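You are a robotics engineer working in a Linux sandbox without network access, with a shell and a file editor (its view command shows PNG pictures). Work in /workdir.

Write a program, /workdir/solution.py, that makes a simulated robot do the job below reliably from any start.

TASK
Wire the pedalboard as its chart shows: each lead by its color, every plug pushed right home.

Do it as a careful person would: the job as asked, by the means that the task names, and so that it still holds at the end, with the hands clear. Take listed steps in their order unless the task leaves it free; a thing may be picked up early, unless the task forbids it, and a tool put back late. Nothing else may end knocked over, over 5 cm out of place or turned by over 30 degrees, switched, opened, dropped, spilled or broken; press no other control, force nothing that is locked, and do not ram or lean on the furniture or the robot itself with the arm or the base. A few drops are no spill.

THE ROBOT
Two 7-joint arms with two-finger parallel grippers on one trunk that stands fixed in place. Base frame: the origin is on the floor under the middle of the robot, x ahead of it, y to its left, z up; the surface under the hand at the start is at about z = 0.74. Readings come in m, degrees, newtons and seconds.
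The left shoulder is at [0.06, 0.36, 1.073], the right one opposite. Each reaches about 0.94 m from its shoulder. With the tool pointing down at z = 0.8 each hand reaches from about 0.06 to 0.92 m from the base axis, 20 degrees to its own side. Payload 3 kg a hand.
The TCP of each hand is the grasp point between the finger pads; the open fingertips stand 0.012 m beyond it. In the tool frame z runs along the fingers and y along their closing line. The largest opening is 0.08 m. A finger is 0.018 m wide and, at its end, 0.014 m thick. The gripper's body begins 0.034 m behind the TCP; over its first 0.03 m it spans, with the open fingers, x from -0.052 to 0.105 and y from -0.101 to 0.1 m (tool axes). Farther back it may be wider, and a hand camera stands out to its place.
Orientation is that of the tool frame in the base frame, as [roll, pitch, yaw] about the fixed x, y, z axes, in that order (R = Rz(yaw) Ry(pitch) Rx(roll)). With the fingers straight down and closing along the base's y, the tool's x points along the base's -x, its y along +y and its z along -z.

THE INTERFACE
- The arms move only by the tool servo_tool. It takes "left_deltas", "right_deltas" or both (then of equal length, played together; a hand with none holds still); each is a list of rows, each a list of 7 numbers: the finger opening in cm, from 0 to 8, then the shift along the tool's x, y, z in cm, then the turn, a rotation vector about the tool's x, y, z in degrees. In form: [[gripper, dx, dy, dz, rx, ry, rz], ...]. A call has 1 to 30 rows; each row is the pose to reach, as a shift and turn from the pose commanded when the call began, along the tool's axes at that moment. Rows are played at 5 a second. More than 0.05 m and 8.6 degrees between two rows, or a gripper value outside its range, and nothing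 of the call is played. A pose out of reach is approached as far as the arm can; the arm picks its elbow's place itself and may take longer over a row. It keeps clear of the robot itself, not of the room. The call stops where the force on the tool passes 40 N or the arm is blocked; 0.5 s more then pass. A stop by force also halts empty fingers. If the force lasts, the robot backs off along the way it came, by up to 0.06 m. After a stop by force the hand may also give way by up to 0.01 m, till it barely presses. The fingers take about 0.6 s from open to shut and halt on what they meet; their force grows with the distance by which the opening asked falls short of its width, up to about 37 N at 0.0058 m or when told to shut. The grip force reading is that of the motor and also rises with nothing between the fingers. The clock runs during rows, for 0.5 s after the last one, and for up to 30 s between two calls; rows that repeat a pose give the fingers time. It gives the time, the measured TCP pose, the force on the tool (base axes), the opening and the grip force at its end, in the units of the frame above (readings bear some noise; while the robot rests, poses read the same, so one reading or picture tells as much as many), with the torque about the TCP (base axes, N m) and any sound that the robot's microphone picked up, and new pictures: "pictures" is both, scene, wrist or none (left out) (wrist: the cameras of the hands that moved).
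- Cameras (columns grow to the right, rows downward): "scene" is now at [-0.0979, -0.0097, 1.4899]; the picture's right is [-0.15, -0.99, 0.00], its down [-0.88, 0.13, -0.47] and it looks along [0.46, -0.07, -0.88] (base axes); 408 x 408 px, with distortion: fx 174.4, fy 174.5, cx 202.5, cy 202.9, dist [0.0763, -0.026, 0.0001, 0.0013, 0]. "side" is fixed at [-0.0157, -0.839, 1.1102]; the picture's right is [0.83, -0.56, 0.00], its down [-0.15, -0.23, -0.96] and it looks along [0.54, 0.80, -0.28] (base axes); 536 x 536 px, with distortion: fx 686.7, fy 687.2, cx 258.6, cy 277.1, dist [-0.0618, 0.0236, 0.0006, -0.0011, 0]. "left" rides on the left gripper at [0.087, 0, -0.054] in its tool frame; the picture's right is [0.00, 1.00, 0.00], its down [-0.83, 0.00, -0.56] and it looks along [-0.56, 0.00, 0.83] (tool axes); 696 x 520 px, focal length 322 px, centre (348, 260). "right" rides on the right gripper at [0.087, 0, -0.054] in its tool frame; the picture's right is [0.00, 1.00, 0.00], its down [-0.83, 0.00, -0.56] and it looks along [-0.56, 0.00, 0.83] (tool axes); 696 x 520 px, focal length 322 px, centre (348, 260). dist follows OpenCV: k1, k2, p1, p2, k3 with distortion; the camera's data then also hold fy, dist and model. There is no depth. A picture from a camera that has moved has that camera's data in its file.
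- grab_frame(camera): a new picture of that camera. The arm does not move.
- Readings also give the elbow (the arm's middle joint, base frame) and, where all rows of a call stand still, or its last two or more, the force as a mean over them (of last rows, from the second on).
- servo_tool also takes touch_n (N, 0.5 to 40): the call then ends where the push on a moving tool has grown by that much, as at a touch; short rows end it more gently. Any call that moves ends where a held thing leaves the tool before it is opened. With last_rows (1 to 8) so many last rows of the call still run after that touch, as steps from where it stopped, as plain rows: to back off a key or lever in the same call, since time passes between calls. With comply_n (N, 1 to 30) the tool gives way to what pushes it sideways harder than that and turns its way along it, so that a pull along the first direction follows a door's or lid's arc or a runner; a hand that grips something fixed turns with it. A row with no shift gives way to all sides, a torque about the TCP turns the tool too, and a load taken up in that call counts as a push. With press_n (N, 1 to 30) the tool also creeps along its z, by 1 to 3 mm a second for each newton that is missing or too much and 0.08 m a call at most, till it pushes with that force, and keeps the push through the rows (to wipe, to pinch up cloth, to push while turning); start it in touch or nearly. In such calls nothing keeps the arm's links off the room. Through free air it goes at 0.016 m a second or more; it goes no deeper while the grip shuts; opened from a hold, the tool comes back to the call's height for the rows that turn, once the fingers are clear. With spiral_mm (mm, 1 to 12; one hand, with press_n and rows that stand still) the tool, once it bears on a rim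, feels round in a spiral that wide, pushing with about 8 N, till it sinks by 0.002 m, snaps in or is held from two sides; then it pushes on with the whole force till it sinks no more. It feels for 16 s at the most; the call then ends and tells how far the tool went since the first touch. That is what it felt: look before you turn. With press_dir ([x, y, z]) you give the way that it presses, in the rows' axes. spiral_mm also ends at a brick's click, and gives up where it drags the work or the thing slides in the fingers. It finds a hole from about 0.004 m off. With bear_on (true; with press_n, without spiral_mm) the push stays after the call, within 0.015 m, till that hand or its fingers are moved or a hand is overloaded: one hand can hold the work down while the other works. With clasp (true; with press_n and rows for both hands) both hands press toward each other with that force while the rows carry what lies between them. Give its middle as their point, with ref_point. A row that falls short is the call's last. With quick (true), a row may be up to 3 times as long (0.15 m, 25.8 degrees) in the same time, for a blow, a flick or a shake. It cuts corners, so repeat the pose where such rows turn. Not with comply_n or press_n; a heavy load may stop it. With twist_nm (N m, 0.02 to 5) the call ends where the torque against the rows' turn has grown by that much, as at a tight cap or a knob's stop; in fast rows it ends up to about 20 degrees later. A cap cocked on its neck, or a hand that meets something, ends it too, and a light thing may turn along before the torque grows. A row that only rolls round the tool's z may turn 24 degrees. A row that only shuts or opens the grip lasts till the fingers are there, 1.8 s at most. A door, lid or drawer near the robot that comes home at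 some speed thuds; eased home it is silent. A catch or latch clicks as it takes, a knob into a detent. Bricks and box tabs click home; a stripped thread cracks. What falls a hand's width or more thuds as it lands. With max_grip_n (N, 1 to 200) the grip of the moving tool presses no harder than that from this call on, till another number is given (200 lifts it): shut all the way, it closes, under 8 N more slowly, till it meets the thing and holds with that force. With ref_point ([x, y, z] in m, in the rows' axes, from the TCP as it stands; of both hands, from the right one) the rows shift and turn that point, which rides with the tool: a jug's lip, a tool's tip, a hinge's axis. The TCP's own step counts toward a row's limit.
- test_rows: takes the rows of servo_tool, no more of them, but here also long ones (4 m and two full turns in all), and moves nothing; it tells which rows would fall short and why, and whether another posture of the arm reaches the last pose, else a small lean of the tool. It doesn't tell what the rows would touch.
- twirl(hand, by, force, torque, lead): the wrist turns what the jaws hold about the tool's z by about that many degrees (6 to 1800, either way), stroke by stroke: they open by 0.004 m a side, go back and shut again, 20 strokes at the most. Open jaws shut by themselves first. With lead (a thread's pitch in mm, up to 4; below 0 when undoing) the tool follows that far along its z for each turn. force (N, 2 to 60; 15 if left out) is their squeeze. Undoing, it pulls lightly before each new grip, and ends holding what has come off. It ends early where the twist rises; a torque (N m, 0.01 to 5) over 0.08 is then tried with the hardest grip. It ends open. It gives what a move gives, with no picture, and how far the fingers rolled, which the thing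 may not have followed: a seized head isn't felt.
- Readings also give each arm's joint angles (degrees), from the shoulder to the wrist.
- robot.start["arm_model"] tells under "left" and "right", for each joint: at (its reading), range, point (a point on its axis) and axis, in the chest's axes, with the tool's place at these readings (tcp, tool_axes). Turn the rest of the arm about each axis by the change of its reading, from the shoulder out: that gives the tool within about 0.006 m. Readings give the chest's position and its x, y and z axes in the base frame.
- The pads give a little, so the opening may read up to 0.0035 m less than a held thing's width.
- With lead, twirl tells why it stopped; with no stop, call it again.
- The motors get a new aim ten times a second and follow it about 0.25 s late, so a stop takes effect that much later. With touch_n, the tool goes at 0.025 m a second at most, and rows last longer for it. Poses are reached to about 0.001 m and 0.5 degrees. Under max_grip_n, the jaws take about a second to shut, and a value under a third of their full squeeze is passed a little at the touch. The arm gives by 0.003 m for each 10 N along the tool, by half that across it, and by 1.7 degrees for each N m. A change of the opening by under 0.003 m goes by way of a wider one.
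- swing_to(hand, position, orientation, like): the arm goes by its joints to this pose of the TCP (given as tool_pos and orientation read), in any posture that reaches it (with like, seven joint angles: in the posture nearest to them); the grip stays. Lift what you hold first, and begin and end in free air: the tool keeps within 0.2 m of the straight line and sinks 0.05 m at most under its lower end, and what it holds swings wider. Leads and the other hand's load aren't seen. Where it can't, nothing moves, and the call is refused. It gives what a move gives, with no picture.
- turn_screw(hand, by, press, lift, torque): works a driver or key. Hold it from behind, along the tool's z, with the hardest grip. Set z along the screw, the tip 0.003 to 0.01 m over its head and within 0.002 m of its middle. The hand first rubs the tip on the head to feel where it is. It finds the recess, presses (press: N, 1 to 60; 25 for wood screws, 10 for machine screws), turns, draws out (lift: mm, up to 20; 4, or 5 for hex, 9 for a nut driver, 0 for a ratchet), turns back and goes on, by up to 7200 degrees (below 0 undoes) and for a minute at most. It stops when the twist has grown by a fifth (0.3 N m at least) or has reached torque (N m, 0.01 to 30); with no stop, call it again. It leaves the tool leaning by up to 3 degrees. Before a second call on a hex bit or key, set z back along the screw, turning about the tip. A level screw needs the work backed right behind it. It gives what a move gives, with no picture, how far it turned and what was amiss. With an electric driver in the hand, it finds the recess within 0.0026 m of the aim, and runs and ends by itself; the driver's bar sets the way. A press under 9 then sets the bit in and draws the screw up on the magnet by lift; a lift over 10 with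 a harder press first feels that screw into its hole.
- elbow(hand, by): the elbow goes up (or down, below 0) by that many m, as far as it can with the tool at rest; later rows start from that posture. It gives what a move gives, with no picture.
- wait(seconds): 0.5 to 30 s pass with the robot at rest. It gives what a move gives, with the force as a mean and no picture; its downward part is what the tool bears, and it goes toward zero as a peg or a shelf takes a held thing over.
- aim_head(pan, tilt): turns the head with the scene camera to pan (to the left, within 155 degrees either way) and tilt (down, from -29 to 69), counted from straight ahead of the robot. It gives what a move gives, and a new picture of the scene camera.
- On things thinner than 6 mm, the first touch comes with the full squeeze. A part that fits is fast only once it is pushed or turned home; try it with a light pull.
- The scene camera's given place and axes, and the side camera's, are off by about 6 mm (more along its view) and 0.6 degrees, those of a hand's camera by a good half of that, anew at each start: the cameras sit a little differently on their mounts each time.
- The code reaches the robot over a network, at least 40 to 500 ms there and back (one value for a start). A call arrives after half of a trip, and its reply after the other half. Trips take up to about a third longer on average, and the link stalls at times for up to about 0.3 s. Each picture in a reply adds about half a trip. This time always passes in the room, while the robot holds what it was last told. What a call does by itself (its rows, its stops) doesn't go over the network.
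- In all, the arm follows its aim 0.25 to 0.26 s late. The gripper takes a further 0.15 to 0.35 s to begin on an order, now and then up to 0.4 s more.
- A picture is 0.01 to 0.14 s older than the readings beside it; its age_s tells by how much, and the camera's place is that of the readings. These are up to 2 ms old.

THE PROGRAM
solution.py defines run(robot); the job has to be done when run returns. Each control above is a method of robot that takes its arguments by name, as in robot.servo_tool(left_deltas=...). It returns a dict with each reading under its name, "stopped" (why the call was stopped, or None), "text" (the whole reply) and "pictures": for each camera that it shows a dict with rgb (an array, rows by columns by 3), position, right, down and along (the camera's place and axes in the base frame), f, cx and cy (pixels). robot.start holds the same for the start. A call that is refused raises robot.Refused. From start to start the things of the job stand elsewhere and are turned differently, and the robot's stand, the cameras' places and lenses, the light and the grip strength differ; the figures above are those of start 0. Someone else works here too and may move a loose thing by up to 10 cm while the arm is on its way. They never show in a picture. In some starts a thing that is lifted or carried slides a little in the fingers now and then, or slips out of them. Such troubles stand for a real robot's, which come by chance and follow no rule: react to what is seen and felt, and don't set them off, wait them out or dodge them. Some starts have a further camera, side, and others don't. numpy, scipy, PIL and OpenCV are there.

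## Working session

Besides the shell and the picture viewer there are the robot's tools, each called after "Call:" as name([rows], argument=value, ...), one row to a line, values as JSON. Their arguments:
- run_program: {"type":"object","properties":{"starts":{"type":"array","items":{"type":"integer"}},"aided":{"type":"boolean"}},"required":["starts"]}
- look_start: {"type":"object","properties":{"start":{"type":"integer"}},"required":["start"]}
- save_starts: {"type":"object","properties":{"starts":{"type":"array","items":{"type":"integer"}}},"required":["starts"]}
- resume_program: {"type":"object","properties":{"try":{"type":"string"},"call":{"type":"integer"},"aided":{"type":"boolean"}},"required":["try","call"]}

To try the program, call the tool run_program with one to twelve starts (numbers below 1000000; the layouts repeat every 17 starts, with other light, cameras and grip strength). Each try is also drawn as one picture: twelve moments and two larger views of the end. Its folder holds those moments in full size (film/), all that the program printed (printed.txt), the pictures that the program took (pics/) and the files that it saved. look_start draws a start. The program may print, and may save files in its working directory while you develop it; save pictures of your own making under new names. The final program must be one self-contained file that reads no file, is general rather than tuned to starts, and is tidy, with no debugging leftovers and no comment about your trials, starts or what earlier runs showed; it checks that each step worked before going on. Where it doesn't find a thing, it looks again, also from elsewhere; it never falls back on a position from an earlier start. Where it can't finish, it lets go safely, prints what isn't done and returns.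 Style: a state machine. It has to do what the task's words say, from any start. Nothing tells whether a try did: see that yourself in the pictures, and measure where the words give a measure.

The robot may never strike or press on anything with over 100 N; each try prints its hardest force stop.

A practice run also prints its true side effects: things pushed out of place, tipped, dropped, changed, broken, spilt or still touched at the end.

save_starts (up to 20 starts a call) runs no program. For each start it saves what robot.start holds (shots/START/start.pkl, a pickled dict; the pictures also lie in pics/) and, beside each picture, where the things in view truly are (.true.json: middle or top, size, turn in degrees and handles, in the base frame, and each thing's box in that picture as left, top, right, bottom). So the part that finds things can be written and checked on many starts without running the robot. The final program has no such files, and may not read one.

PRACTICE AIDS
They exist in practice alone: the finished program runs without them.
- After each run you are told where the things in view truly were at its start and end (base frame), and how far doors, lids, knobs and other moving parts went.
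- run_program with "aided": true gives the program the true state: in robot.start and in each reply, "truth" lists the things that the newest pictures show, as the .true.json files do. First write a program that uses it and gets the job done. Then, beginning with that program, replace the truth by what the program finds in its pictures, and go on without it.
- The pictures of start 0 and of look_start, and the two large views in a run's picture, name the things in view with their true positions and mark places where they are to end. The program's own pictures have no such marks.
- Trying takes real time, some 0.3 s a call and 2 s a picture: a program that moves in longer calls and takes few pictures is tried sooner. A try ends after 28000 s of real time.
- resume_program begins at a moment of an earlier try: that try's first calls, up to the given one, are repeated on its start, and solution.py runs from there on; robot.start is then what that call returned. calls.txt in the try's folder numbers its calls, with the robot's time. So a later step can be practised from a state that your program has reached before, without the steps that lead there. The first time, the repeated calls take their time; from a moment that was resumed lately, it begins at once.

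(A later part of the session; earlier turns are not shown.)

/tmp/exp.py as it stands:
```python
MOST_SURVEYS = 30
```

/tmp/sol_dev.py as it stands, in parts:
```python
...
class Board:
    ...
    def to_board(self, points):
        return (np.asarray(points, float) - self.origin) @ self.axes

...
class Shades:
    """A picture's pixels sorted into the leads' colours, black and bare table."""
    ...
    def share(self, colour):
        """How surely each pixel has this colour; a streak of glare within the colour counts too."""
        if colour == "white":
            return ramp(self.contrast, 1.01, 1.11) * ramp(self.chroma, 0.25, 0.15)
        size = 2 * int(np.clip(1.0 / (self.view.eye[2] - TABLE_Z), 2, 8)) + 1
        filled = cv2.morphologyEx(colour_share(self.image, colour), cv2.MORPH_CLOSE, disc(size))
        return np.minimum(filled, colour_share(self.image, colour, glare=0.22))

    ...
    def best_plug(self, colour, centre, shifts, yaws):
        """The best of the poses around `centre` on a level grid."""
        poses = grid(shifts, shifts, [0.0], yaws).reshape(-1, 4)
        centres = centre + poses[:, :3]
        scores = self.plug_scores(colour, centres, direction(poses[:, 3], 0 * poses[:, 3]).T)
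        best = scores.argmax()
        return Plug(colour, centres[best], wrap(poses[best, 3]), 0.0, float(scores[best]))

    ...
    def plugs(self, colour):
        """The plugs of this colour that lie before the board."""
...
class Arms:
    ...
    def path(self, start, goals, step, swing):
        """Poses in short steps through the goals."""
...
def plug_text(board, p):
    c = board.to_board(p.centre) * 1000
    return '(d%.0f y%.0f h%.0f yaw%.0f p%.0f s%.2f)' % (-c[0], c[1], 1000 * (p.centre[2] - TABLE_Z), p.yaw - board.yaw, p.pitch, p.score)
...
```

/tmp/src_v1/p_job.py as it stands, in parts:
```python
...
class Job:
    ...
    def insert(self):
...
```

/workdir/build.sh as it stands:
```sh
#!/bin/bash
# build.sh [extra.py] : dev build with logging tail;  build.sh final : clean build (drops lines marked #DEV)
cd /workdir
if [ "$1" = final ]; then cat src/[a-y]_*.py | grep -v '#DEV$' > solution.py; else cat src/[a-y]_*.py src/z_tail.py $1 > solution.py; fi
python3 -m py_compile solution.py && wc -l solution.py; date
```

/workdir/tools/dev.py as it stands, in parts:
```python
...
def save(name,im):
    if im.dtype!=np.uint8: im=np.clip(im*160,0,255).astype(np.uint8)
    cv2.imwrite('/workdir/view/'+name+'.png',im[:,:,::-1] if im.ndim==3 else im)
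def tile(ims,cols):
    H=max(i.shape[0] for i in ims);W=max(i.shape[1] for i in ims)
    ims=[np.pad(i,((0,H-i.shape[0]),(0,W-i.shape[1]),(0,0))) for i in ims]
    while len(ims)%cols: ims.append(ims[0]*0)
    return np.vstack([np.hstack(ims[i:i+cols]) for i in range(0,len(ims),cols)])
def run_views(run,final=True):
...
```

View /workdir/view/e0.png

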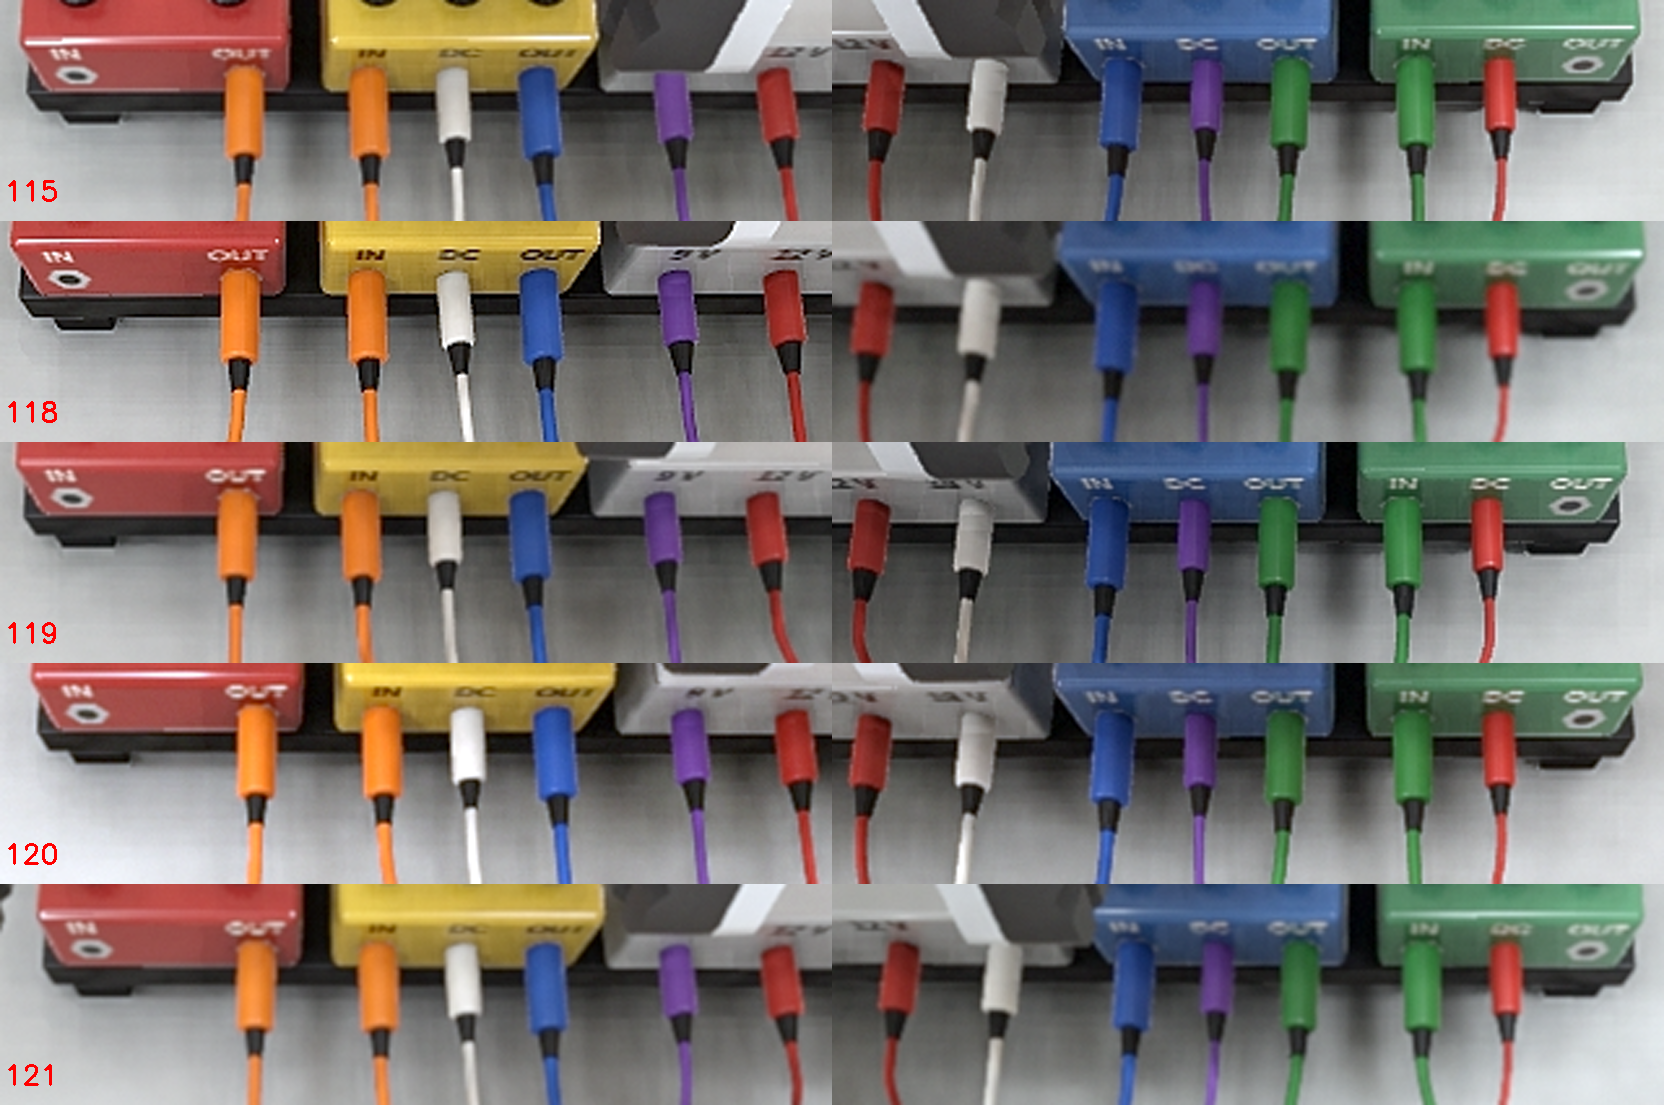

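View /workdir/view/e1.png

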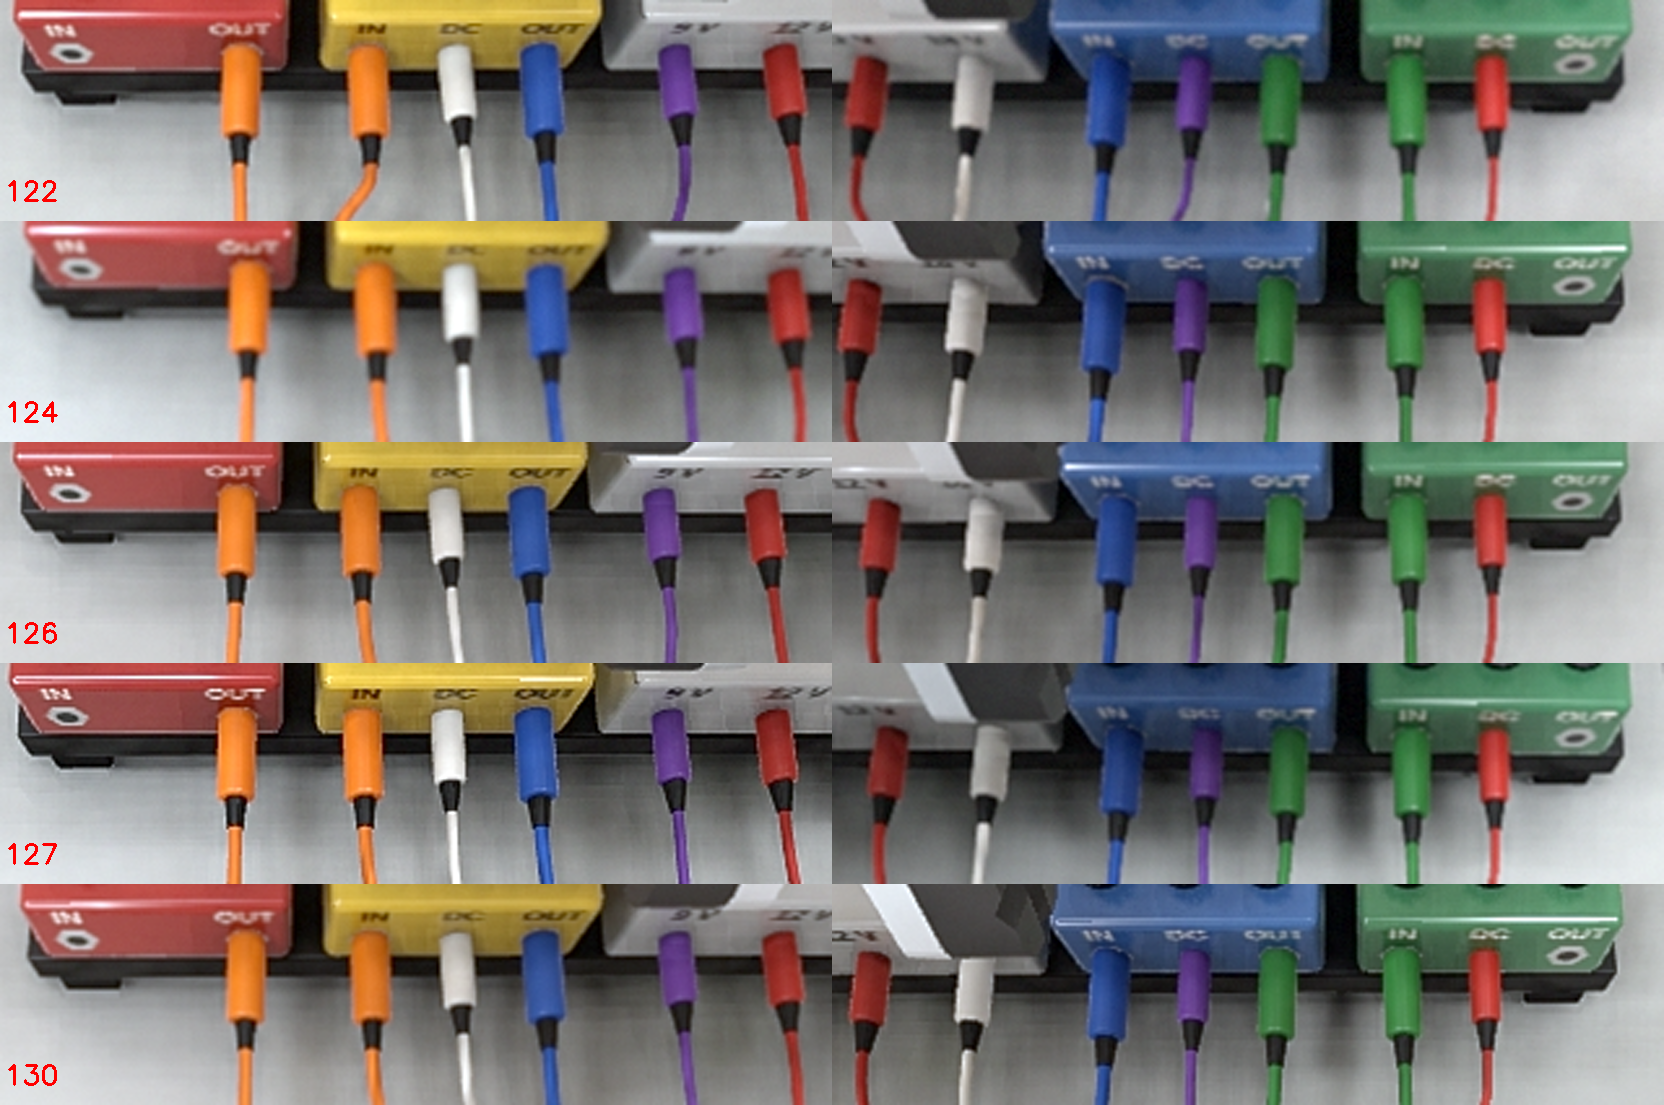

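```bash
cd /workdir; cp -r src /tmp/src_030; ./build.sh final >/dev/null; cp solution.py best_030.py; ./build.sh /tmp/exp.py; show(){ awk -v a=$2 -v b=$3 '/^== /{split($3,t,"=");on=(t[2]>=a&&t[2]<=b)} on' runs/$1/log.txt | cut -c1-330; }; show 030_start115 225 420; echo; show 030_start127 695 760; echo; show 030_start121 585 660; echo; show 030_start124 480 560
```

```text
2284 solution.py
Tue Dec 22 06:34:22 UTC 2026
== survey t=225
   jacks [[0, 1, 2, 3, 4], [8, 9, 12, 13]] 0.17 [-0.3  0.3  0.1] -0.05
   seats {11: -0.5, 10: -0.5}
   order ['purple', 'blue', 'red', 'white', 'orange']
   purple 5 (d72 y150 h6 yaw95 p0 s1.00) 7.3 [body skew64 tilt14 open68 behind-3 z15 cost2.9]
   purple 9 (d72 y150 h6 yaw95 p0 s1.00) 3.6 [body skew64 tilt14 open68 behind-3 z15 cost2.9]
   purple 5 (d38 y-194 h6 yaw-85 p0 s0.79) 7.3 [cable skew-51 tilt24 open45 behind149 z16 cost8.8]
   purple 9 (d38 y-194 h6 yaw-85 p0 s0.79) 3.6 [cable skew-51 tilt24 open45 behind149 z16 cost8.8]
== approach t=233
  >> right purple 9 True (d72 y150 h6 yaw95 p0 s1.00) [body skew64 tilt14 open68 behind-3 z15 cost2.9]
== measure_plug t=249
   fit (d72 y148 h5 yaw95 p0 s1.00) [body skew64 tilt14 open68 behind-3 z15 cost2.9]
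== take t=253
   down False [-0.  -0.3 -0.9] [0.  0.3 1.3]
   shut 9.8 [  3.1   0.   10.3 -13.9] [0.  0.  0.1]
== lift t=268
   lifted True 9.8 over 0.00 [-0.2 -0.4  0.2]
   hold [ -6.2  -0.1   8.3 -13.6] 0.73
== carry t=272
   via [-85.  110.  378.8] tail [-140.  110.] 121 c3.6 low [ -58. -118.] 0
   conveyed True 9.8 [ 0.  -0.4  0.3]
== line_up t=303
   jacks [[6, 7, 13]] 0.06 [-0.1 -0.4 -0. ] 0.11
   hold [ -6.8  -0.    8.1 -14.1] 0.77
== give_up_jack t=306
== lay_down t=310
   place [-170.  120.] 90.0 2.6
   via [-110.   320.   378.8] tail [ -2.4 166.3] 41 c9.7 low [-170.   126.8] 90
   !! move failed in move convey None {'right': array([ 61.6,  63.7, 283.5, -25.8,  -9.9,   0. ])} {'right': array([164., -38., -92., 100., -40.,  77.,  20.])}
   conveyed False 9.8 [ 0.4 -0.2 -0.3]
== put_back t=337
== failed t=358
== withdraw t=358
   risen True over 0.00
== survey t=365
   jacks [[0, 1, 2, 3, 4], [8, 9, 12, 13]] 0.26 [ 0.2  0.2 -0. ] -0.07
   seats {11: -0.5, 10: -0.5}
   order ['purple', 'blue', 'red', 'white', 'orange']
   purple 5 (d73 y142 h6 yaw91 p0 s1.00) 7.4 [body skew58 tilt14 open58 behind2 z15 cost2.9]
   purple 9 (d73 y142 h6 yaw91 p0 s1.00) 5.0 [body skew58 tilt14 open58 behind2 z15 cost2.9]
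   purple 5 (d129 y93 h6 yaw41 p0 s0.99) 7.4 [body skew0 tilt4 open25 behind2 z17 cost2.5]
   purple 9 (d129 y93 h6 yaw41 p0 s0.99) 5.0 [body skew0 tilt4 open25 behind2 z17 cost2.5]
== approach t=375
  >> right purple 9 True (d129 y93 h6 yaw41 p0 s0.99) [body skew0 tilt4 open25 behind2 z17 cost2.5]
== measure_plug t=388
   fit (d131 y92 h8 yaw46 p-11 s1.00) [body skew0 tilt-7 open25 behind2 z17 cost2.5]
== take t=392
   down False [0.4 0.2 0.7] [0.2 0.3 0.6]
   shut 9.6 [ 2.   0.   9.  -4.1] [-0.   0.1 -0.1]
== lift t=405
   lifted True 9.6 over 0.00 [ 0.1 -0.2 -0.2]
   hold [ 2.5  0.   8.9 -3.5] 0.95
== carry t=410
   via [-185.   110.   378.8] tail [-232.7  100.7] 134 c5.0 low [ -55.5 -118. ] 0
   conveyed True 9.6 [-0.5 -0.4  0.1]

== survey t=696
   jacks [[0, 1, 2, 3], [13]] 0.13 [-0.1 -0.2 -0. ] -0.13
   seats {11: -0.7, 10: -0.2, 9: 1.0, 5: 0.3, 12: 0.8, 6: 0.5, 8: -0.2, 4: -0.7}
   order ['orange', 'white']
   orange 1 (d215 y40 h6 yaw-102 p0 s1.00) 5.8 [body skew0 tilt4 open21 behind2 z14 cost0.6]
   orange 2 (d215 y40 h6 yaw-102 p0 s1.00) 11.0 [body skew0 tilt4 open21 behind2 z14 cost0.6]
   orange 1 (d171 y271 h6 yaw81 p0 s1.00) 4.3 [body skew0 tilt4 open27 behind2 z14 cost0.0]
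   orange 2 (d171 y271 h6 yaw81 p0 s1.00) 13.0 [body skew0 tilt4 open27 behind2 z14 cost0.0]
== approach t=703
  >> right orange 1 True (d171 y271 h6 yaw81 p0 s1.00) [body skew0 tilt4 open27 behind2 z14 cost0.0]
   !! swing refused right it found no way there; nothing moved
   !! move failed in move swing None {'right': array([ 2.1, -8.9,  0.6, -1.4, -0.4, -0.2])} {'right': array([ 42.,  57.,  45.,  70., -39.,  84.,   0.])}
== failed t=714
== withdraw t=714
== survey t=714
   jacks [[0, 1, 2, 3], [13]] 0.18 [ 0. -0. -0.] 0.07
   seats {11: -0.7, 10: -0.7, 9: 0.8, 5: 0.8, 12: 0.5, 6: 0.8, 8: -0.5, 4: -0.5}
   order ['orange', 'white']
   orange 1 (d215 y40 h6 yaw-102 p0 s1.00) 5.7 [body skew0 tilt4 open21 behind2 z14 cost0.6]
   orange 2 (d215 y40 h6 yaw-102 p0 s1.00) 11.0 [body skew0 tilt4 open21 behind2 z14 cost0.6]
   orange 1 (d170 y271 h6 yaw78 p0 s1.00) 4.3 [body skew12 tilt4 open32 behind2 z14 cost0.5]
   orange 2 (d170 y271 h6 yaw78 p0 s1.00) 12.9 [body skew12 tilt4 open32 behind2 z14 cost0.5]
== approach t=721
  >> right orange 1 True (d170 y271 h6 yaw78 p0 s1.00) [body skew12 tilt4 open32 behind2 z14 cost0.5]
== measure_plug t=731
   fit (d170 y269 h7 yaw80 p-2 s1.00) [body skew-24 tilt2 open38 behind1 z14 cost1.0]
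== take t=735
   down False [-1.   0.2 -0.2] [ 1.  -0.8 -0.7]
   shut 12.7 [ 2.2  0.   6.4 -4.2] [-0.2 -0.1  0.1]
== lift t=750
   lifted True 12.7 over 0.00 [ 0.  -0.1 -0.2]
   hold [ 0.2  0.2  6.9 -3. ] 0.89
== carry t=754
   via [-160.   118.   265.8] tail [-192.4   69.8] -122 c4.3 low [-160.   253.8] 90
   conveyed True 12.7 [ 0.  -0.4 -1.2]

== survey t=585
   jacks [[0, 1, 2, 3], [9, 12, 13]] 0.26 [ 0.1  0.2 -0. ] -0.04
   seats {10: -0.2, 11: -0.5, 8: -0.2, 4: -0.5, 6: 0.5}
   red 12 (d82 y-339 h6 yaw-269 p0 s0.92) 0.0 [body skew0 tilt4 open25 behind2 z15 cost0.0]
   order ['red', 'purple', 'white', 'orange']
== approach t=592
  >> right red 12 False (d82 y-339 h6 yaw91 p0 s0.92) [body skew0 tilt4 open25 behind2 z15 cost0.0]
== measure_plug t=602
== failed t=603
== withdraw t=603
== survey t=603
   jacks [[0, 1, 2, 3], [9, 12, 13]] 0.17 [-0.1  0.1  0. ] 0.05
   seats {10: -0.7, 11: -0.5, 8: -0.7, 4: -0.2, 6: 0.0}
   red 12 (d82 y-339 h6 yaw-270 p0 s0.89) 0.0 [body skew24 tilt4 open35 behind1 z15 cost1.0]
   order ['red', 'purple', 'white', 'orange']
== approach t=611
  >> right red 12 False (d82 y-339 h6 yaw90 p0 s0.89) [body skew24 tilt4 open35 behind1 z15 cost1.0]
== measure_plug t=621
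== failed t=622
== withdraw t=622
== survey t=622
   jacks [[0, 1, 2, 3], [9, 12, 13]] 0.21 [-0.2  0.  -0. ] -0.06
   seats {10: -0.5, 11: -0.5, 8: -0.5, 4: -0.2, 6: -0.2}
   red 12 (d81 y-340 h6 yaw-270 p0 s0.88) 0.0 [body skew-24 tilt4 open35 behind1 z15 cost1.0]
   order ['red', 'purple', 'white', 'orange']
== approach t=630
  >> right red 12 False (d81 y-340 h6 yaw90 p0 s0.88) [body skew-24 tilt4 open35 behind1 z15 cost1.0]
== measure_plug t=640
== failed t=641
== withdraw t=641
== survey t=641
   jacks [[0, 1, 2, 3], [9, 12, 13]] 0.20 [ 0.5 -0.1 -0. ] -0.01
   seats {10: -0.5, 11: -0.5, 8: -0.5, 4: -0.5, 6: 0.3}
   red 12 (d81 y-340 h6 yaw-270 p0 s0.87) 0.0 [body skew43 tilt4 open44 behind-0 z15 cost1.7]
   order ['purple', 'white', 'orange', 'red']
   purple 5 (d174 y-136 h6 yaw-95 p0 s0.98) 2.9 [body skew0 tilt4 open25 behind2 z17 cost2.5]
   purple 9 (d174 y-136 h6 yaw-95 p0 s0.98) 3.0 [body skew0 tilt4 open25 behind2 z17 cost2.5]
   purple 5 (d99 y-151 h6 yaw-100 p0 s0.98) 2.8 [body skew-64 tilt14 open68 behind1 z16 cost20.4]
   purple 9 (d99 y-151 h6 yaw-100 p0 s0.98) 3.0 [body skew-64 tilt14 open68 behind1 z16 cost20.4]
== approach t=650
  >> left purple 5 True (d174 y-136 h6 yaw-95 p0 s0.98) [body skew0 tilt4 open25 behind2 z17 cost2.5]
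== measure_plug t=660
   fit (d175 y-133 h6 yaw-96 p-1 s1.00) [body skew0 tilt3 open25 behind2 z17 cost2.5]

== survey t=482
   jacks [[0, 1, 2, 3, 4], [8, 12, 13]] 0.33 [-0.6  0.1 -0.3] -0.00
   seats {11: -0.5, 10: -0.7, 5: 1.0, 9: 0.3}
   order ['red', 'blue', 'orange', 'white']
   red 6 (d154 y-132 h6 yaw-92 p0 s1.00) 2.2 [body skew-58 tilt4 open62 behind-2 z15 cost3.3]
   red 12 (d154 y-132 h6 yaw-92 p0 s1.00) 1.9 [body skew-58 tilt4 open62 behind-2 z15 cost3.3]
   red 6 (d116 y284 h6 yaw84 p0 s0.97) 2.2 [body skew0 tilt4 open25 behind2 z15 cost0.0]
   red 12 (d116 y284 h6 yaw84 p0 s0.97) 2.3 [body skew0 tilt4 open25 behind2 z15 cost0.0]
== approach t=489
  >> left red 12 False (d116 y284 h6 yaw84 p0 s0.97) [body skew0 tilt4 open25 behind2 z15 cost0.0]
== measure_plug t=502
   fit (d116 y283 h6 yaw83 p-2 s1.00) [body skew0 tilt2 open25 behind2 z13 cost0.0]
== take t=506
   down False [0.4 0.6 1.2] [ 0.4 -0.7 -0.3]
   shut 9.9 [ 2.   0.   8.5 -4. ] [-0.1 -0.1  0. ]
== lift t=522
   lifted True 9.9 over 0.00 [-0.2 -0.1 -0.4]
   hold [ 0.8  0.2  8.4 -2.6] 0.82
== lay_down t=526
== put_back t=526
== failed t=540
== withdraw t=540
   risen True over 0.00
== survey t=547
   jacks [[0, 1, 2, 3, 4], [8, 12, 13]] 0.19 [ 0.6 -0.3  0.2] -0.05
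   seats {11: -0.5, 10: -0.5, 5: 0.8, 9: 0.5}
   order ['red', 'blue', 'orange', 'white']
   red 6 (d154 y-134 h5 yaw-95 p0 s1.00) 2.2 [body skew-64 tilt4 open68 behind-3 z14 cost3.6]
   red 12 (d154 y-134 h5 yaw-95 p0 s1.00) 2.3 [body skew-64 tilt4 open68 behind-3 z14 cost3.6]
   red 6 (d116 y285 h5 yaw84 p0 s0.98) 2.2 [body skew34 tilt4 open41 behind-3 z14 cost1.6]
   red 12 (d116 y285 h5 yaw84 p0 s0.98) 2.3 [body skew34 tilt4 open41 behind-3 z14 cost1.6]
== approach t=555
  >> left red 6 False (d154 y-134 h5 yaw-95 p0 s1.00) [cable skew0 tilt4 open17 behind49 z14 cost5.0]
```

```bash
cd /workdir; python3 tools/show.py 030_start121 592r,603r,622r,641r 2 1.0; cp view/a.png view/b.png; python3 tools/show.py 030_start115 272r,306r,365l,365r 2 0.8; cat src/e_held.py
```

```text
[('r', 'survey', 592), ('r', 'measure_plug', 603), ('r', 'measure_plug', 622), ('r', 'measure_plug', 641)]
[('r', 'lift', 272), ('r', 'line_up', 306), ('l', 'survey', 375), ('r', 'withdraw', 365)]


# ---------------------------------------------------------------- the plug in the fingers

GAMMA = 2.2
HOLD_SPREAD = np.array([0.002, 0.0005, 0.0015, 3.0])
WIDER = np.array([0.0, 0.0008, 0.0])


def hold_frame(holds):
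    """The centre and axis, in the tool frame, of plugs held as (ahead, aside, deep, pitch)."""
    ahead, aside, deep, pitch = np.moveaxis(np.asarray(holds), -1, 0)
    pitch = np.radians(pitch)
    return np.stack([-ahead, aside, deep], -1), np.stack([-np.cos(pitch), 0 * pitch, -np.sin(pitch)], -1)


def hold_pixels(view, holds, marks):
    """Pixels of marks on held plugs: (along the axis, radius, angle from the side that faces the camera)."""
    centre, axis = hold_frame(holds)
    across = unit(np.cross(axis, centre - view.camera.place))
    facing = np.cross(axis, across)
    along, radius, angle = np.array(marks).T[..., None]
    spokes = np.cos(np.radians(angle)) * facing[..., None, :] + np.sin(np.radians(angle)) * across[..., None, :]
    return view.project(view.tcp + (centre[..., None, :] + along * axis[..., None, :] + radius * spokes) @ view.axes.T)


def plug_edges(shape):
    """Marks on a held plug's edges, and for each whether the lead's colour lies inside or outside it."""
    half = shape.body / 2
    edges = [(-half, shape.cone_radius, angle, -1) for angle in np.linspace(-85, 85, 11)]
    edges += [(-half - shape.cone, shape.cable_radius, angle, 1) for angle in np.linspace(-70, 70, 7)]
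    for side in (-1, 1):
        edges += [(half - shape.rounding, shape.radius, side * angle, 1) for angle in (32, 42, 52, 62, 72)]
        edges += [(1.2 * shape.rounding - half, shape.radius, side * angle, 1) for angle in (85, 95, 105, 115)]
        edges += [(-half - share * shape.cone, (1 - share) * shape.cone_radius + share * (shape.cable_radius + 0.00075), side * 92, 0)
                  for share in (0.45, 0.6, 0.75, 0.9)]
    return np.array(edges)[:, :3], np.array(edges)[:, 3]


def rough_hold(view, colour, expected):
    """The hold, on a coarse grid, whose edges part the lead's colour from the rest best."""
    marks, inside = plug_edges(LEAD_SHAPE[colour])
    share = cv2.GaussianBlur(near_share(view.image, colour), (0, 0), 1.2)
    holds = grid(np.arange(-0.016, 0.0201, 0.001), [0.0], np.arange(-0.008, 0.0171, 0.001),
                 expected[3] + np.arange(-30.0, 31.0, 3.0)).reshape(-1, 4)
    inner, outer = (lookup(share, hold_pixels(view, holds, marks[inside != 0] + side * WIDER)) for side in (-1, 1))
    scores = ((inner - outer) * inside[inside != 0]).mean(1)
    return holds[(scores - 0.006 * np.linalg.norm((holds - expected) / HOLD_SPREAD, axis=1)).argmax()]


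def measure_hold(view, colour, expected):
    """How the plug sits in the fingers, and the share of its edges that show where they then should."""
    marks, _ = plug_edges(LEAD_SHAPE[colour])
    light = view.image ** GAMMA
    hold = rough_hold(view, colour, expected)
    for reach in (3.0, 2.0, 1.5, 1.5):
        pixels = hold_pixels(view, hold, marks)
        normals = unit(hold_pixels(view, hold, marks + WIDER) - pixels)
        offsets = np.arange(-reach, reach + 0.01, 0.1)
        outer, inner = (lookup(light, pixels[:, None] + (offsets + gap)[:, None] * normals[:, None]) for gap in (0.8, -0.8))
        peak = np.linalg.norm(outer - inner, axis=-1).argmax(1)
        step = np.linalg.norm(outer ** (1 / GAMMA) - inner ** (1 / GAMMA), axis=-1)[np.arange(len(peak)), peak]
        weights = ramp(step, 0.03, 0.15) * (peak > 0) * (peak < len(offsets) - 1)
        edges = pixels + offsets[peak, None] * normals

        def misses(x):
            off = ((hold_pixels(view, expected + x * HOLD_SPREAD, marks) - edges) * normals).sum(1)
            return np.r_[weights * off / 0.3, x]

        fit = least_squares(misses, (hold - expected) / HOLD_SPREAD, loss="soft_l1")
        hold = expected + fit.x * HOLD_SPREAD
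    return hold, float((np.abs(fit.fun[:-4]) < 2.5 * weights).mean())


def near_share(image, colour):
    """Like colour_share, but also for white where it stands against the dark pads."""
    if colour == "white":
        return ramp(image.min(-1), 0.2, 0.45) * ramp(np.ptp(image, axis=-1), 0.3, 0.2)
    return colour_share(image, colour)


def over_pads(view, but=None):
    """How much of either dark finger pad is hidden by cables, other than that of the colour `but`."""
    outline = np.r_[grid(np.linspace(-0.001, 0.009, 12), [-0.0075])[:, 0], grid([0.009], np.linspace(-0.007, 0.003, 12))[:, 0]]
    hidden = []
    for side in (-1, 1):
        points = [[(x, side * (view.opening / 2 + y), z) for x, z in outline] for y in np.linspace(0.003, 0.006, 4)]
        image = lookup(view.image, view.project(view.tcp + np.array(points) @ view.axes.T))
        shares = [colour_share(image, colour) for colour in LEAD_SHAPE if colour not in (but, "white")]
        hidden.append(float(np.maximum.reduce(shares).mean()))
    return max(hidden)


def draped(view, colour, hold):
    """True if another lead's cable lies on the held plug."""
    shape = LEAD_SHAPE[colour]
    marks = grid(np.linspace(-shape.body / 2, shape.body / 2 - 0.003, 24), [shape.radius], np.linspace(-50.0, 50.0, 11))
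    image = lookup(view.image, hold_pixels(view, hold, marks.reshape(-1, 3))[None])
    return any(colour_share(image, other).mean() > 0.08 for other in LEAD_SHAPE if other not in (colour, "white"))


def pinched_colour(view):
    """The colour of the cable that comes out between the shut pads."""
    points = grid([0.0095], np.linspace(-0.005, 0.005, 21), np.linspace(0.007, 0.014, 8))[0]
    image = lookup(view.image, view.project(view.tcp + points @ view.axes.T))
    shares = {colour: 0.17 if colour == "white" else colour_share(image, colour).mean() for colour in LEAD_SHAPE}
    dev("   pinched", {colour: round(float(share), 2) for colour, share in shares.items() if share > 0.01})  #DEV
    return max(shares, key=shares.get)


def length_on_pads(shape, hold):
    """How much of the held plug's body lies between the pads."""
    centre, axis = hold_frame(hold)
    x, _, z = (centre + np.outer(np.arange(-shape.body / 2, shape.body / 2, 0.0005), axis)).T
    return 0.0005 * np.sum((np.abs(x) < 0.009) & (z < 0.0126))
```

View /workdir/view/b.png

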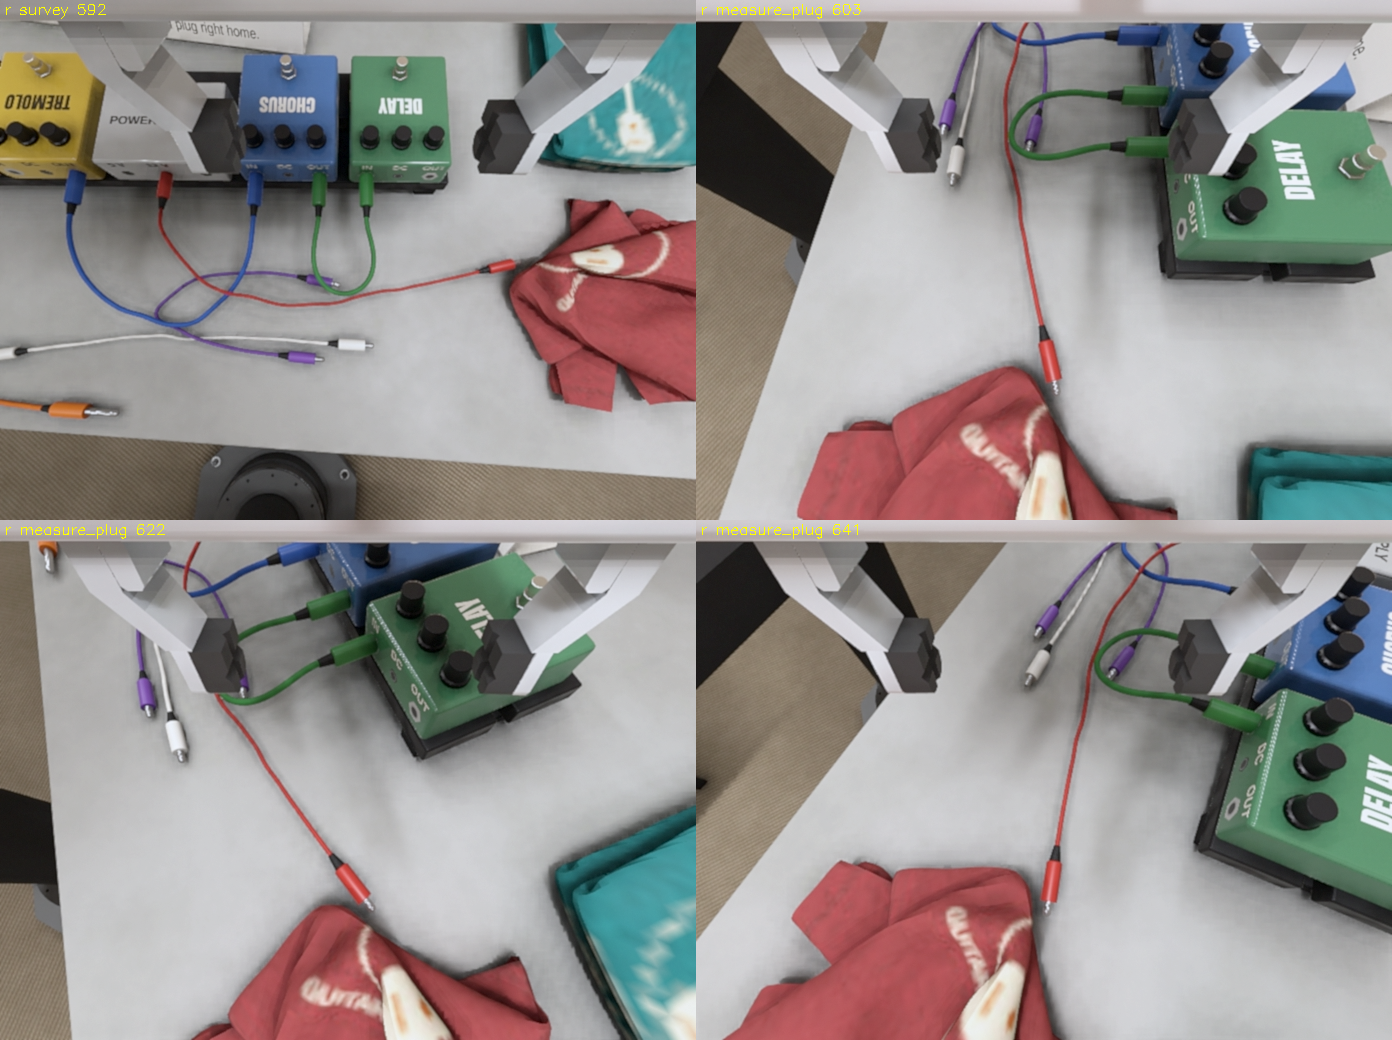

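```bash
cd /workdir; cat > /tmp/d.py <<'E'
import sys; sys.path.insert(0,'/workdir/tools')
from dev import *
cams,V=run_views('030_start121')
ims=[]
for v in [v for v in V if v.tag=='measure_plug' and 600<v.time<645]:
    board=Board(*v.extra['board']); sh=Shades(v,board,v.extra['plugged'])
    print(v.time,[plug_text(board,p) for p in sh.plugs('red')], board.to_board(v.extra['plug'][:3])*1000)
    p=sh.best_plug('red',np.array(v.extra['plug'][:3]),np.arange(-0.009,0.0091,0.0015),v.extra['plug'][3]+np.arange(-30,31,5.)); print(plug_text(board,p))
    ims.append(np.dstack([sh.share('red'),sh.share('red')*sh.beside_board,sh.black]))
save('a',tile(ims,2))
E
python3 /tmp/d.py; cat src/f_table.py
```

```text
603.1 ['(d81 y-337 h6 yaw-75 p0 s0.99)'] [ -81.8 -339.3  -40. ]
(d82 y-338 h6 yaw86 p0 s0.63)
622.2 ['(d82 y-336 h6 yaw-76 p0 s0.99)'] [ -82.1 -338.8  -40. ]
(d82 y-337 h6 yaw90 p0 s0.64)
641.4 ['(d81 y-337 h6 yaw-75 p0 s1.00)'] [ -81.2 -340.   -40. ]
(d83 y-337 h6 yaw90 p0 s0.63)


# ---------------------------------------------------------------- what lies on the table

CELL = 0.001
MAP_X, MAP_Y = np.arange(-0.38, 0.0, CELL), np.arange(-0.48, 0.48, CELL)
TRACE_STEP = 0.005
RAISED_REACH = {1: 0.115, 2: 0.165}


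class Table:
    """The loose plugs before the board, and maps of the cables, drawn in the board's frame."""

    def __init__(self, pictures):
        self.pictures = pictures
        self.board, self.plugged = pictures[0].board, pictures[0].plugged
        self.points = self.board.to_base(grid(MAP_X, MAP_Y, [0.003 - JACK_HEIGHT])[:, :, 0]).astype(np.float32)
        self.pixels = [shades.view.project(self.points).astype(np.float32) for shades in pictures]
        self.nearest = np.argmin([np.linalg.norm((self.points - shades.view.eye)[..., :2], axis=-1) - lookup(shades.view.free, pixels)
                                  for shades, pixels in zip(pictures, self.pixels)], 0).astype(np.uint8)
        self.lying = {colour: self.mosaic([shades.cable(colour) for shades in pictures]) for colour in LEAD_SHAPE}
        self.raised = self.raised_cables()
        self.plugs = {}

    def mosaic(self, images):
        return np.choose(self.nearest, [lookup(image.astype(np.float32), pixels) for image, pixels in zip(images, self.pixels)])

    def cells(self, points):
        return (self.board.to_board(points)[..., 1::-1] - [MAP_Y[0], MAP_X[0]]) / CELL

    def at(self, chart, points):
        """The values of a map at these points."""
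        cells = self.cells(points)
        return lookup(chart, cells.reshape(-1, cells.shape[-2], 2)).reshape(cells.shape[:-1] + chart.shape[2:])

    def raised_cables(self):
        """For each lead that is plugged in, where all pictures allow its cable to stand above the table."""
        ends = collections.Counter(self.plugged.values())
        raised = {colour: np.zeros_like(self.lying[colour]) for colour in ends}
        absent = {colour: [(1 - cv2.dilate(shades.cable(colour), disc(3))) * shades.view.free
                           for shades in self.pictures] for colour in ends}
        rows = MAP_X > -RAISED_REACH[2]
        for height in np.arange(0.008, 0.045, 0.004) if ends else ():
            pixels = [shades.view.project(self.points[rows] + height * UP) for shades in self.pictures]
            shown = np.max([lookup(shades.view.free, where) for shades, where in zip(self.pictures, pixels)], 0)
            for colour, count in ends.items():
                there = shown * (1 - np.max([lookup(image, where) for image, where in zip(absent[colour], pixels)], 0))
                raised[colour][rows] = np.maximum(raised[colour][rows], there * (MAP_X[rows, None] > -RAISED_REACH[count]))
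        return raised

    def loops(self):
        """A map of the cables of the leads that are plugged in."""
        return np.max([0 * self.margin, *self.raised.values(), *(self.lying[colour] for colour in self.raised)], 0)

    def margin(self):
        """How far each spot lies within the grey table top; below 0 outside it."""
        bare = self.mosaic([(shades.chroma < 0.16) * (shades.image.mean(-1) > 0.45) * shades.view.free for shades in self.pictures])
        bare = cv2.morphologyEx((bare > 0.5).astype(np.uint8), cv2.MORPH_OPEN, disc(7))
        bare[np.ix_(MAP_X > -0.17, np.abs(MAP_Y) < 0.27)] = 1
        labels, _ = ndimage.label(cv2.morphologyEx(bare, cv2.MORPH_CLOSE, np.ones((41, 41))))
        top = ndimage.binary_fill_holes(labels == labels[-1, len(MAP_Y) // 2]).astype(np.uint8)
        return CELL * (cv2.distanceTransform(top, cv2.DIST_L2, 3) - cv2.distanceTransform(1 - top, cv2.DIST_L2, 3))

    def find_plugs(self, colour, count):
        """Notes the clearest plugs of this colour on the table, `count` at the most."""
        found = merge_plugs([plug for shades in self.pictures for plug in shades.plugs(colour)]) if count else []
        on_table = [plug for plug in found if self.at(self.margin, plug.centre[None])[0] > (-0.025 if plug.score > 0.75 else 0.005)]
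        self.plugs[colour] = on_table[:count]

    def trace(self, colour, start, yaw, length):
        """Follows a cable from `start`, in steps of TRACE_STEP, for as long as it shows."""
        ridge = cv2.GaussianBlur(self.lying[colour], (0, 0), 1.2)
        bends = np.arange(-40.0, 40.1, 4.0)
        points, unseen = [np.array([start[0], start[1], TABLE_Z + 0.003])], 0
        while len(points) * TRACE_STEP < length and unseen < 6:
            ways = direction(yaw + bends, 0 * bends).T
            ahead = points[-1] + np.array([0.8, 1.3, 1.8])[:, None] * TRACE_STEP * ways[:, None]
            scores = self.at(ridge, ahead).mean(1) - 0.002 * np.abs(bends)
            unseen = 0 if scores.max() > 0.25 else unseen + 1
            yaw += 0.0 if unseen else bends[scores.argmax()]
            points.append(points[-1] + TRACE_STEP * direction(yaw))
        return np.array(points[:len(points) - unseen])

    def cable_of(self, plug):
        return self.trace(plug.colour, plug.root, plug.yaw + 180.0, CABLE_LENGTH[plug.colour])

    @remembered
    def course(self, colour):
        """Points along the middle of a loose lead, a fifth of a step apart."""
        lines = [np.vstack([plug.along(plug.shape.body / 2 - np.arange(0.0, 0.03, TRACE_STEP)), self.cable_of(plug)])
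                 for plug in self.plugs[colour]]
        lines = [np.vstack([line, line[-1] + np.outer([1, 2, 3], line[-1] - line[-2])]) for line in lines]
        return np.vstack([np.zeros((0, 3))] + [line[:-1] + share * np.diff(line, axis=0) for line in lines for share in np.arange(5) / 5])

    def lies_on(self, upper, lower):
        """True if the two loose leads cross and it is the upper's colour that shows there."""
        near = cdist(self.course(upper)[:, :2], self.course(lower)[:, :2]) < 0.005
        if not near.any():
            return False
        hiding = self.at(self.lying[upper], self.course(lower)[near.any(0)]).sum()
        hidden = self.at(self.lying[lower], self.course(upper)[near.any(1)]).sum()
        return hiding > 1.3 * hidden + 1.5

    def pinned(self, colour):
        """True if this loose lead crosses one that is plugged in."""
        return bool(np.sum(self.at(self.loops, self.course(colour)) > 0.5) > 1)

    def plug_at_end(self, colour, cable):
        """A stand-in, with no score, for a plug that doesn't show: it lies where its cable ends."""
        shape = LEAD_SHAPE[colour]
        yaw = bearing(cable[-1] - cable[-4]) if len(cable) > 3 else 0.0
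        return Plug(colour, cable[-1] + (shape.cone + shape.body / 2) * direction(yaw), yaw)

    def cable_from(self, jack):
        """The cable that leaves the plug in this jack."""
        colour, shape = self.plugged[jack], JACKS[jack][2]
        root = self.board.to_base([-shape.body - shape.cone, JACK_Y[jack], 0.0])
        eye = min((shades.view.eye for shades in self.pictures), key=lambda eye: np.linalg.norm(eye - root))
        start = eye + (root - eye) * (eye[2] - TABLE_Z) / (eye[2] - root[2])
        return self.trace(colour, start, self.board.yaw + 180.0, 1.1 * CABLE_LENGTH[colour])

    def stroke(self, chart, start, end, radius, value):
        cv2.line(chart, *(tuple(map(int, np.round(self.cells(point)))) for point in (start, end)), value, int(round(2 * radius / CELL)))

    def outlines(self, plugs):
        solid = np.zeros((len(MAP_X), len(MAP_Y)), np.float32)
        for plug in plugs:
            shape = plug.shape
            self.stroke(solid, *plug.along(np.array([-1, 1]) * (shape.body / 2 - 0.003)), shape.radius, 1.0)
            self.stroke(solid, plug.root, plug.along(shape.body / 2 + shape.pin - 0.002), shape.pin_radius, 1.0)
        return solid

    @remembered
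    def brink(self, colour):
        """A map of where a plug of this colour might shove that of another lead over the table's edge."""
        solid = self.outlines(plug for other, plugs in self.plugs.items() if other != colour for plug in plugs)
        return cv2.GaussianBlur(cv2.dilate(solid * ramp(self.margin, 0.08, 0.04), disc(71)), (0, 0), 0.012 / CELL)

    def obstacles(self, plug):
        """A map of what may be in the way of this plug, in three layers: other plugs, lying cables, raised cables."""
        solid = self.outlines(other for other in itertools.chain(*self.plugs.values()) if not other.same_as(plug))
        white = self.lying["white"].copy()
        self.stroke(white, plug.along(plug.shape.body / 2), plug.tip, plug.shape.pin_radius + 0.002, 0.0)
        lying, raised = (np.max([0 * solid, *(chart for colour, chart in charts.items() if colour != plug.colour)], 0)
                         for charts in ({**self.lying, "white": white}, self.raised))
        return np.dstack([solid, lying, raised])

    @remembered
    def crowding(self, plug, doubt):
        """A map of how hard it would be to pick this plug up if it came to lie within about `doubt` of each spot."""
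        obstacles = cv2.dilate((cv2.blur(self.obstacles(plug), (3, 3)) > 0.5).astype(np.uint8), disc(41))
        cost = obstacles @ np.float32([5.0, 1.5, 5.0]) + 12.0 * ramp(self.margin, 0.03, 0.0)
        return cv2.GaussianBlur(cost.astype(np.float32), (0, 0), doubt / CELL)
```

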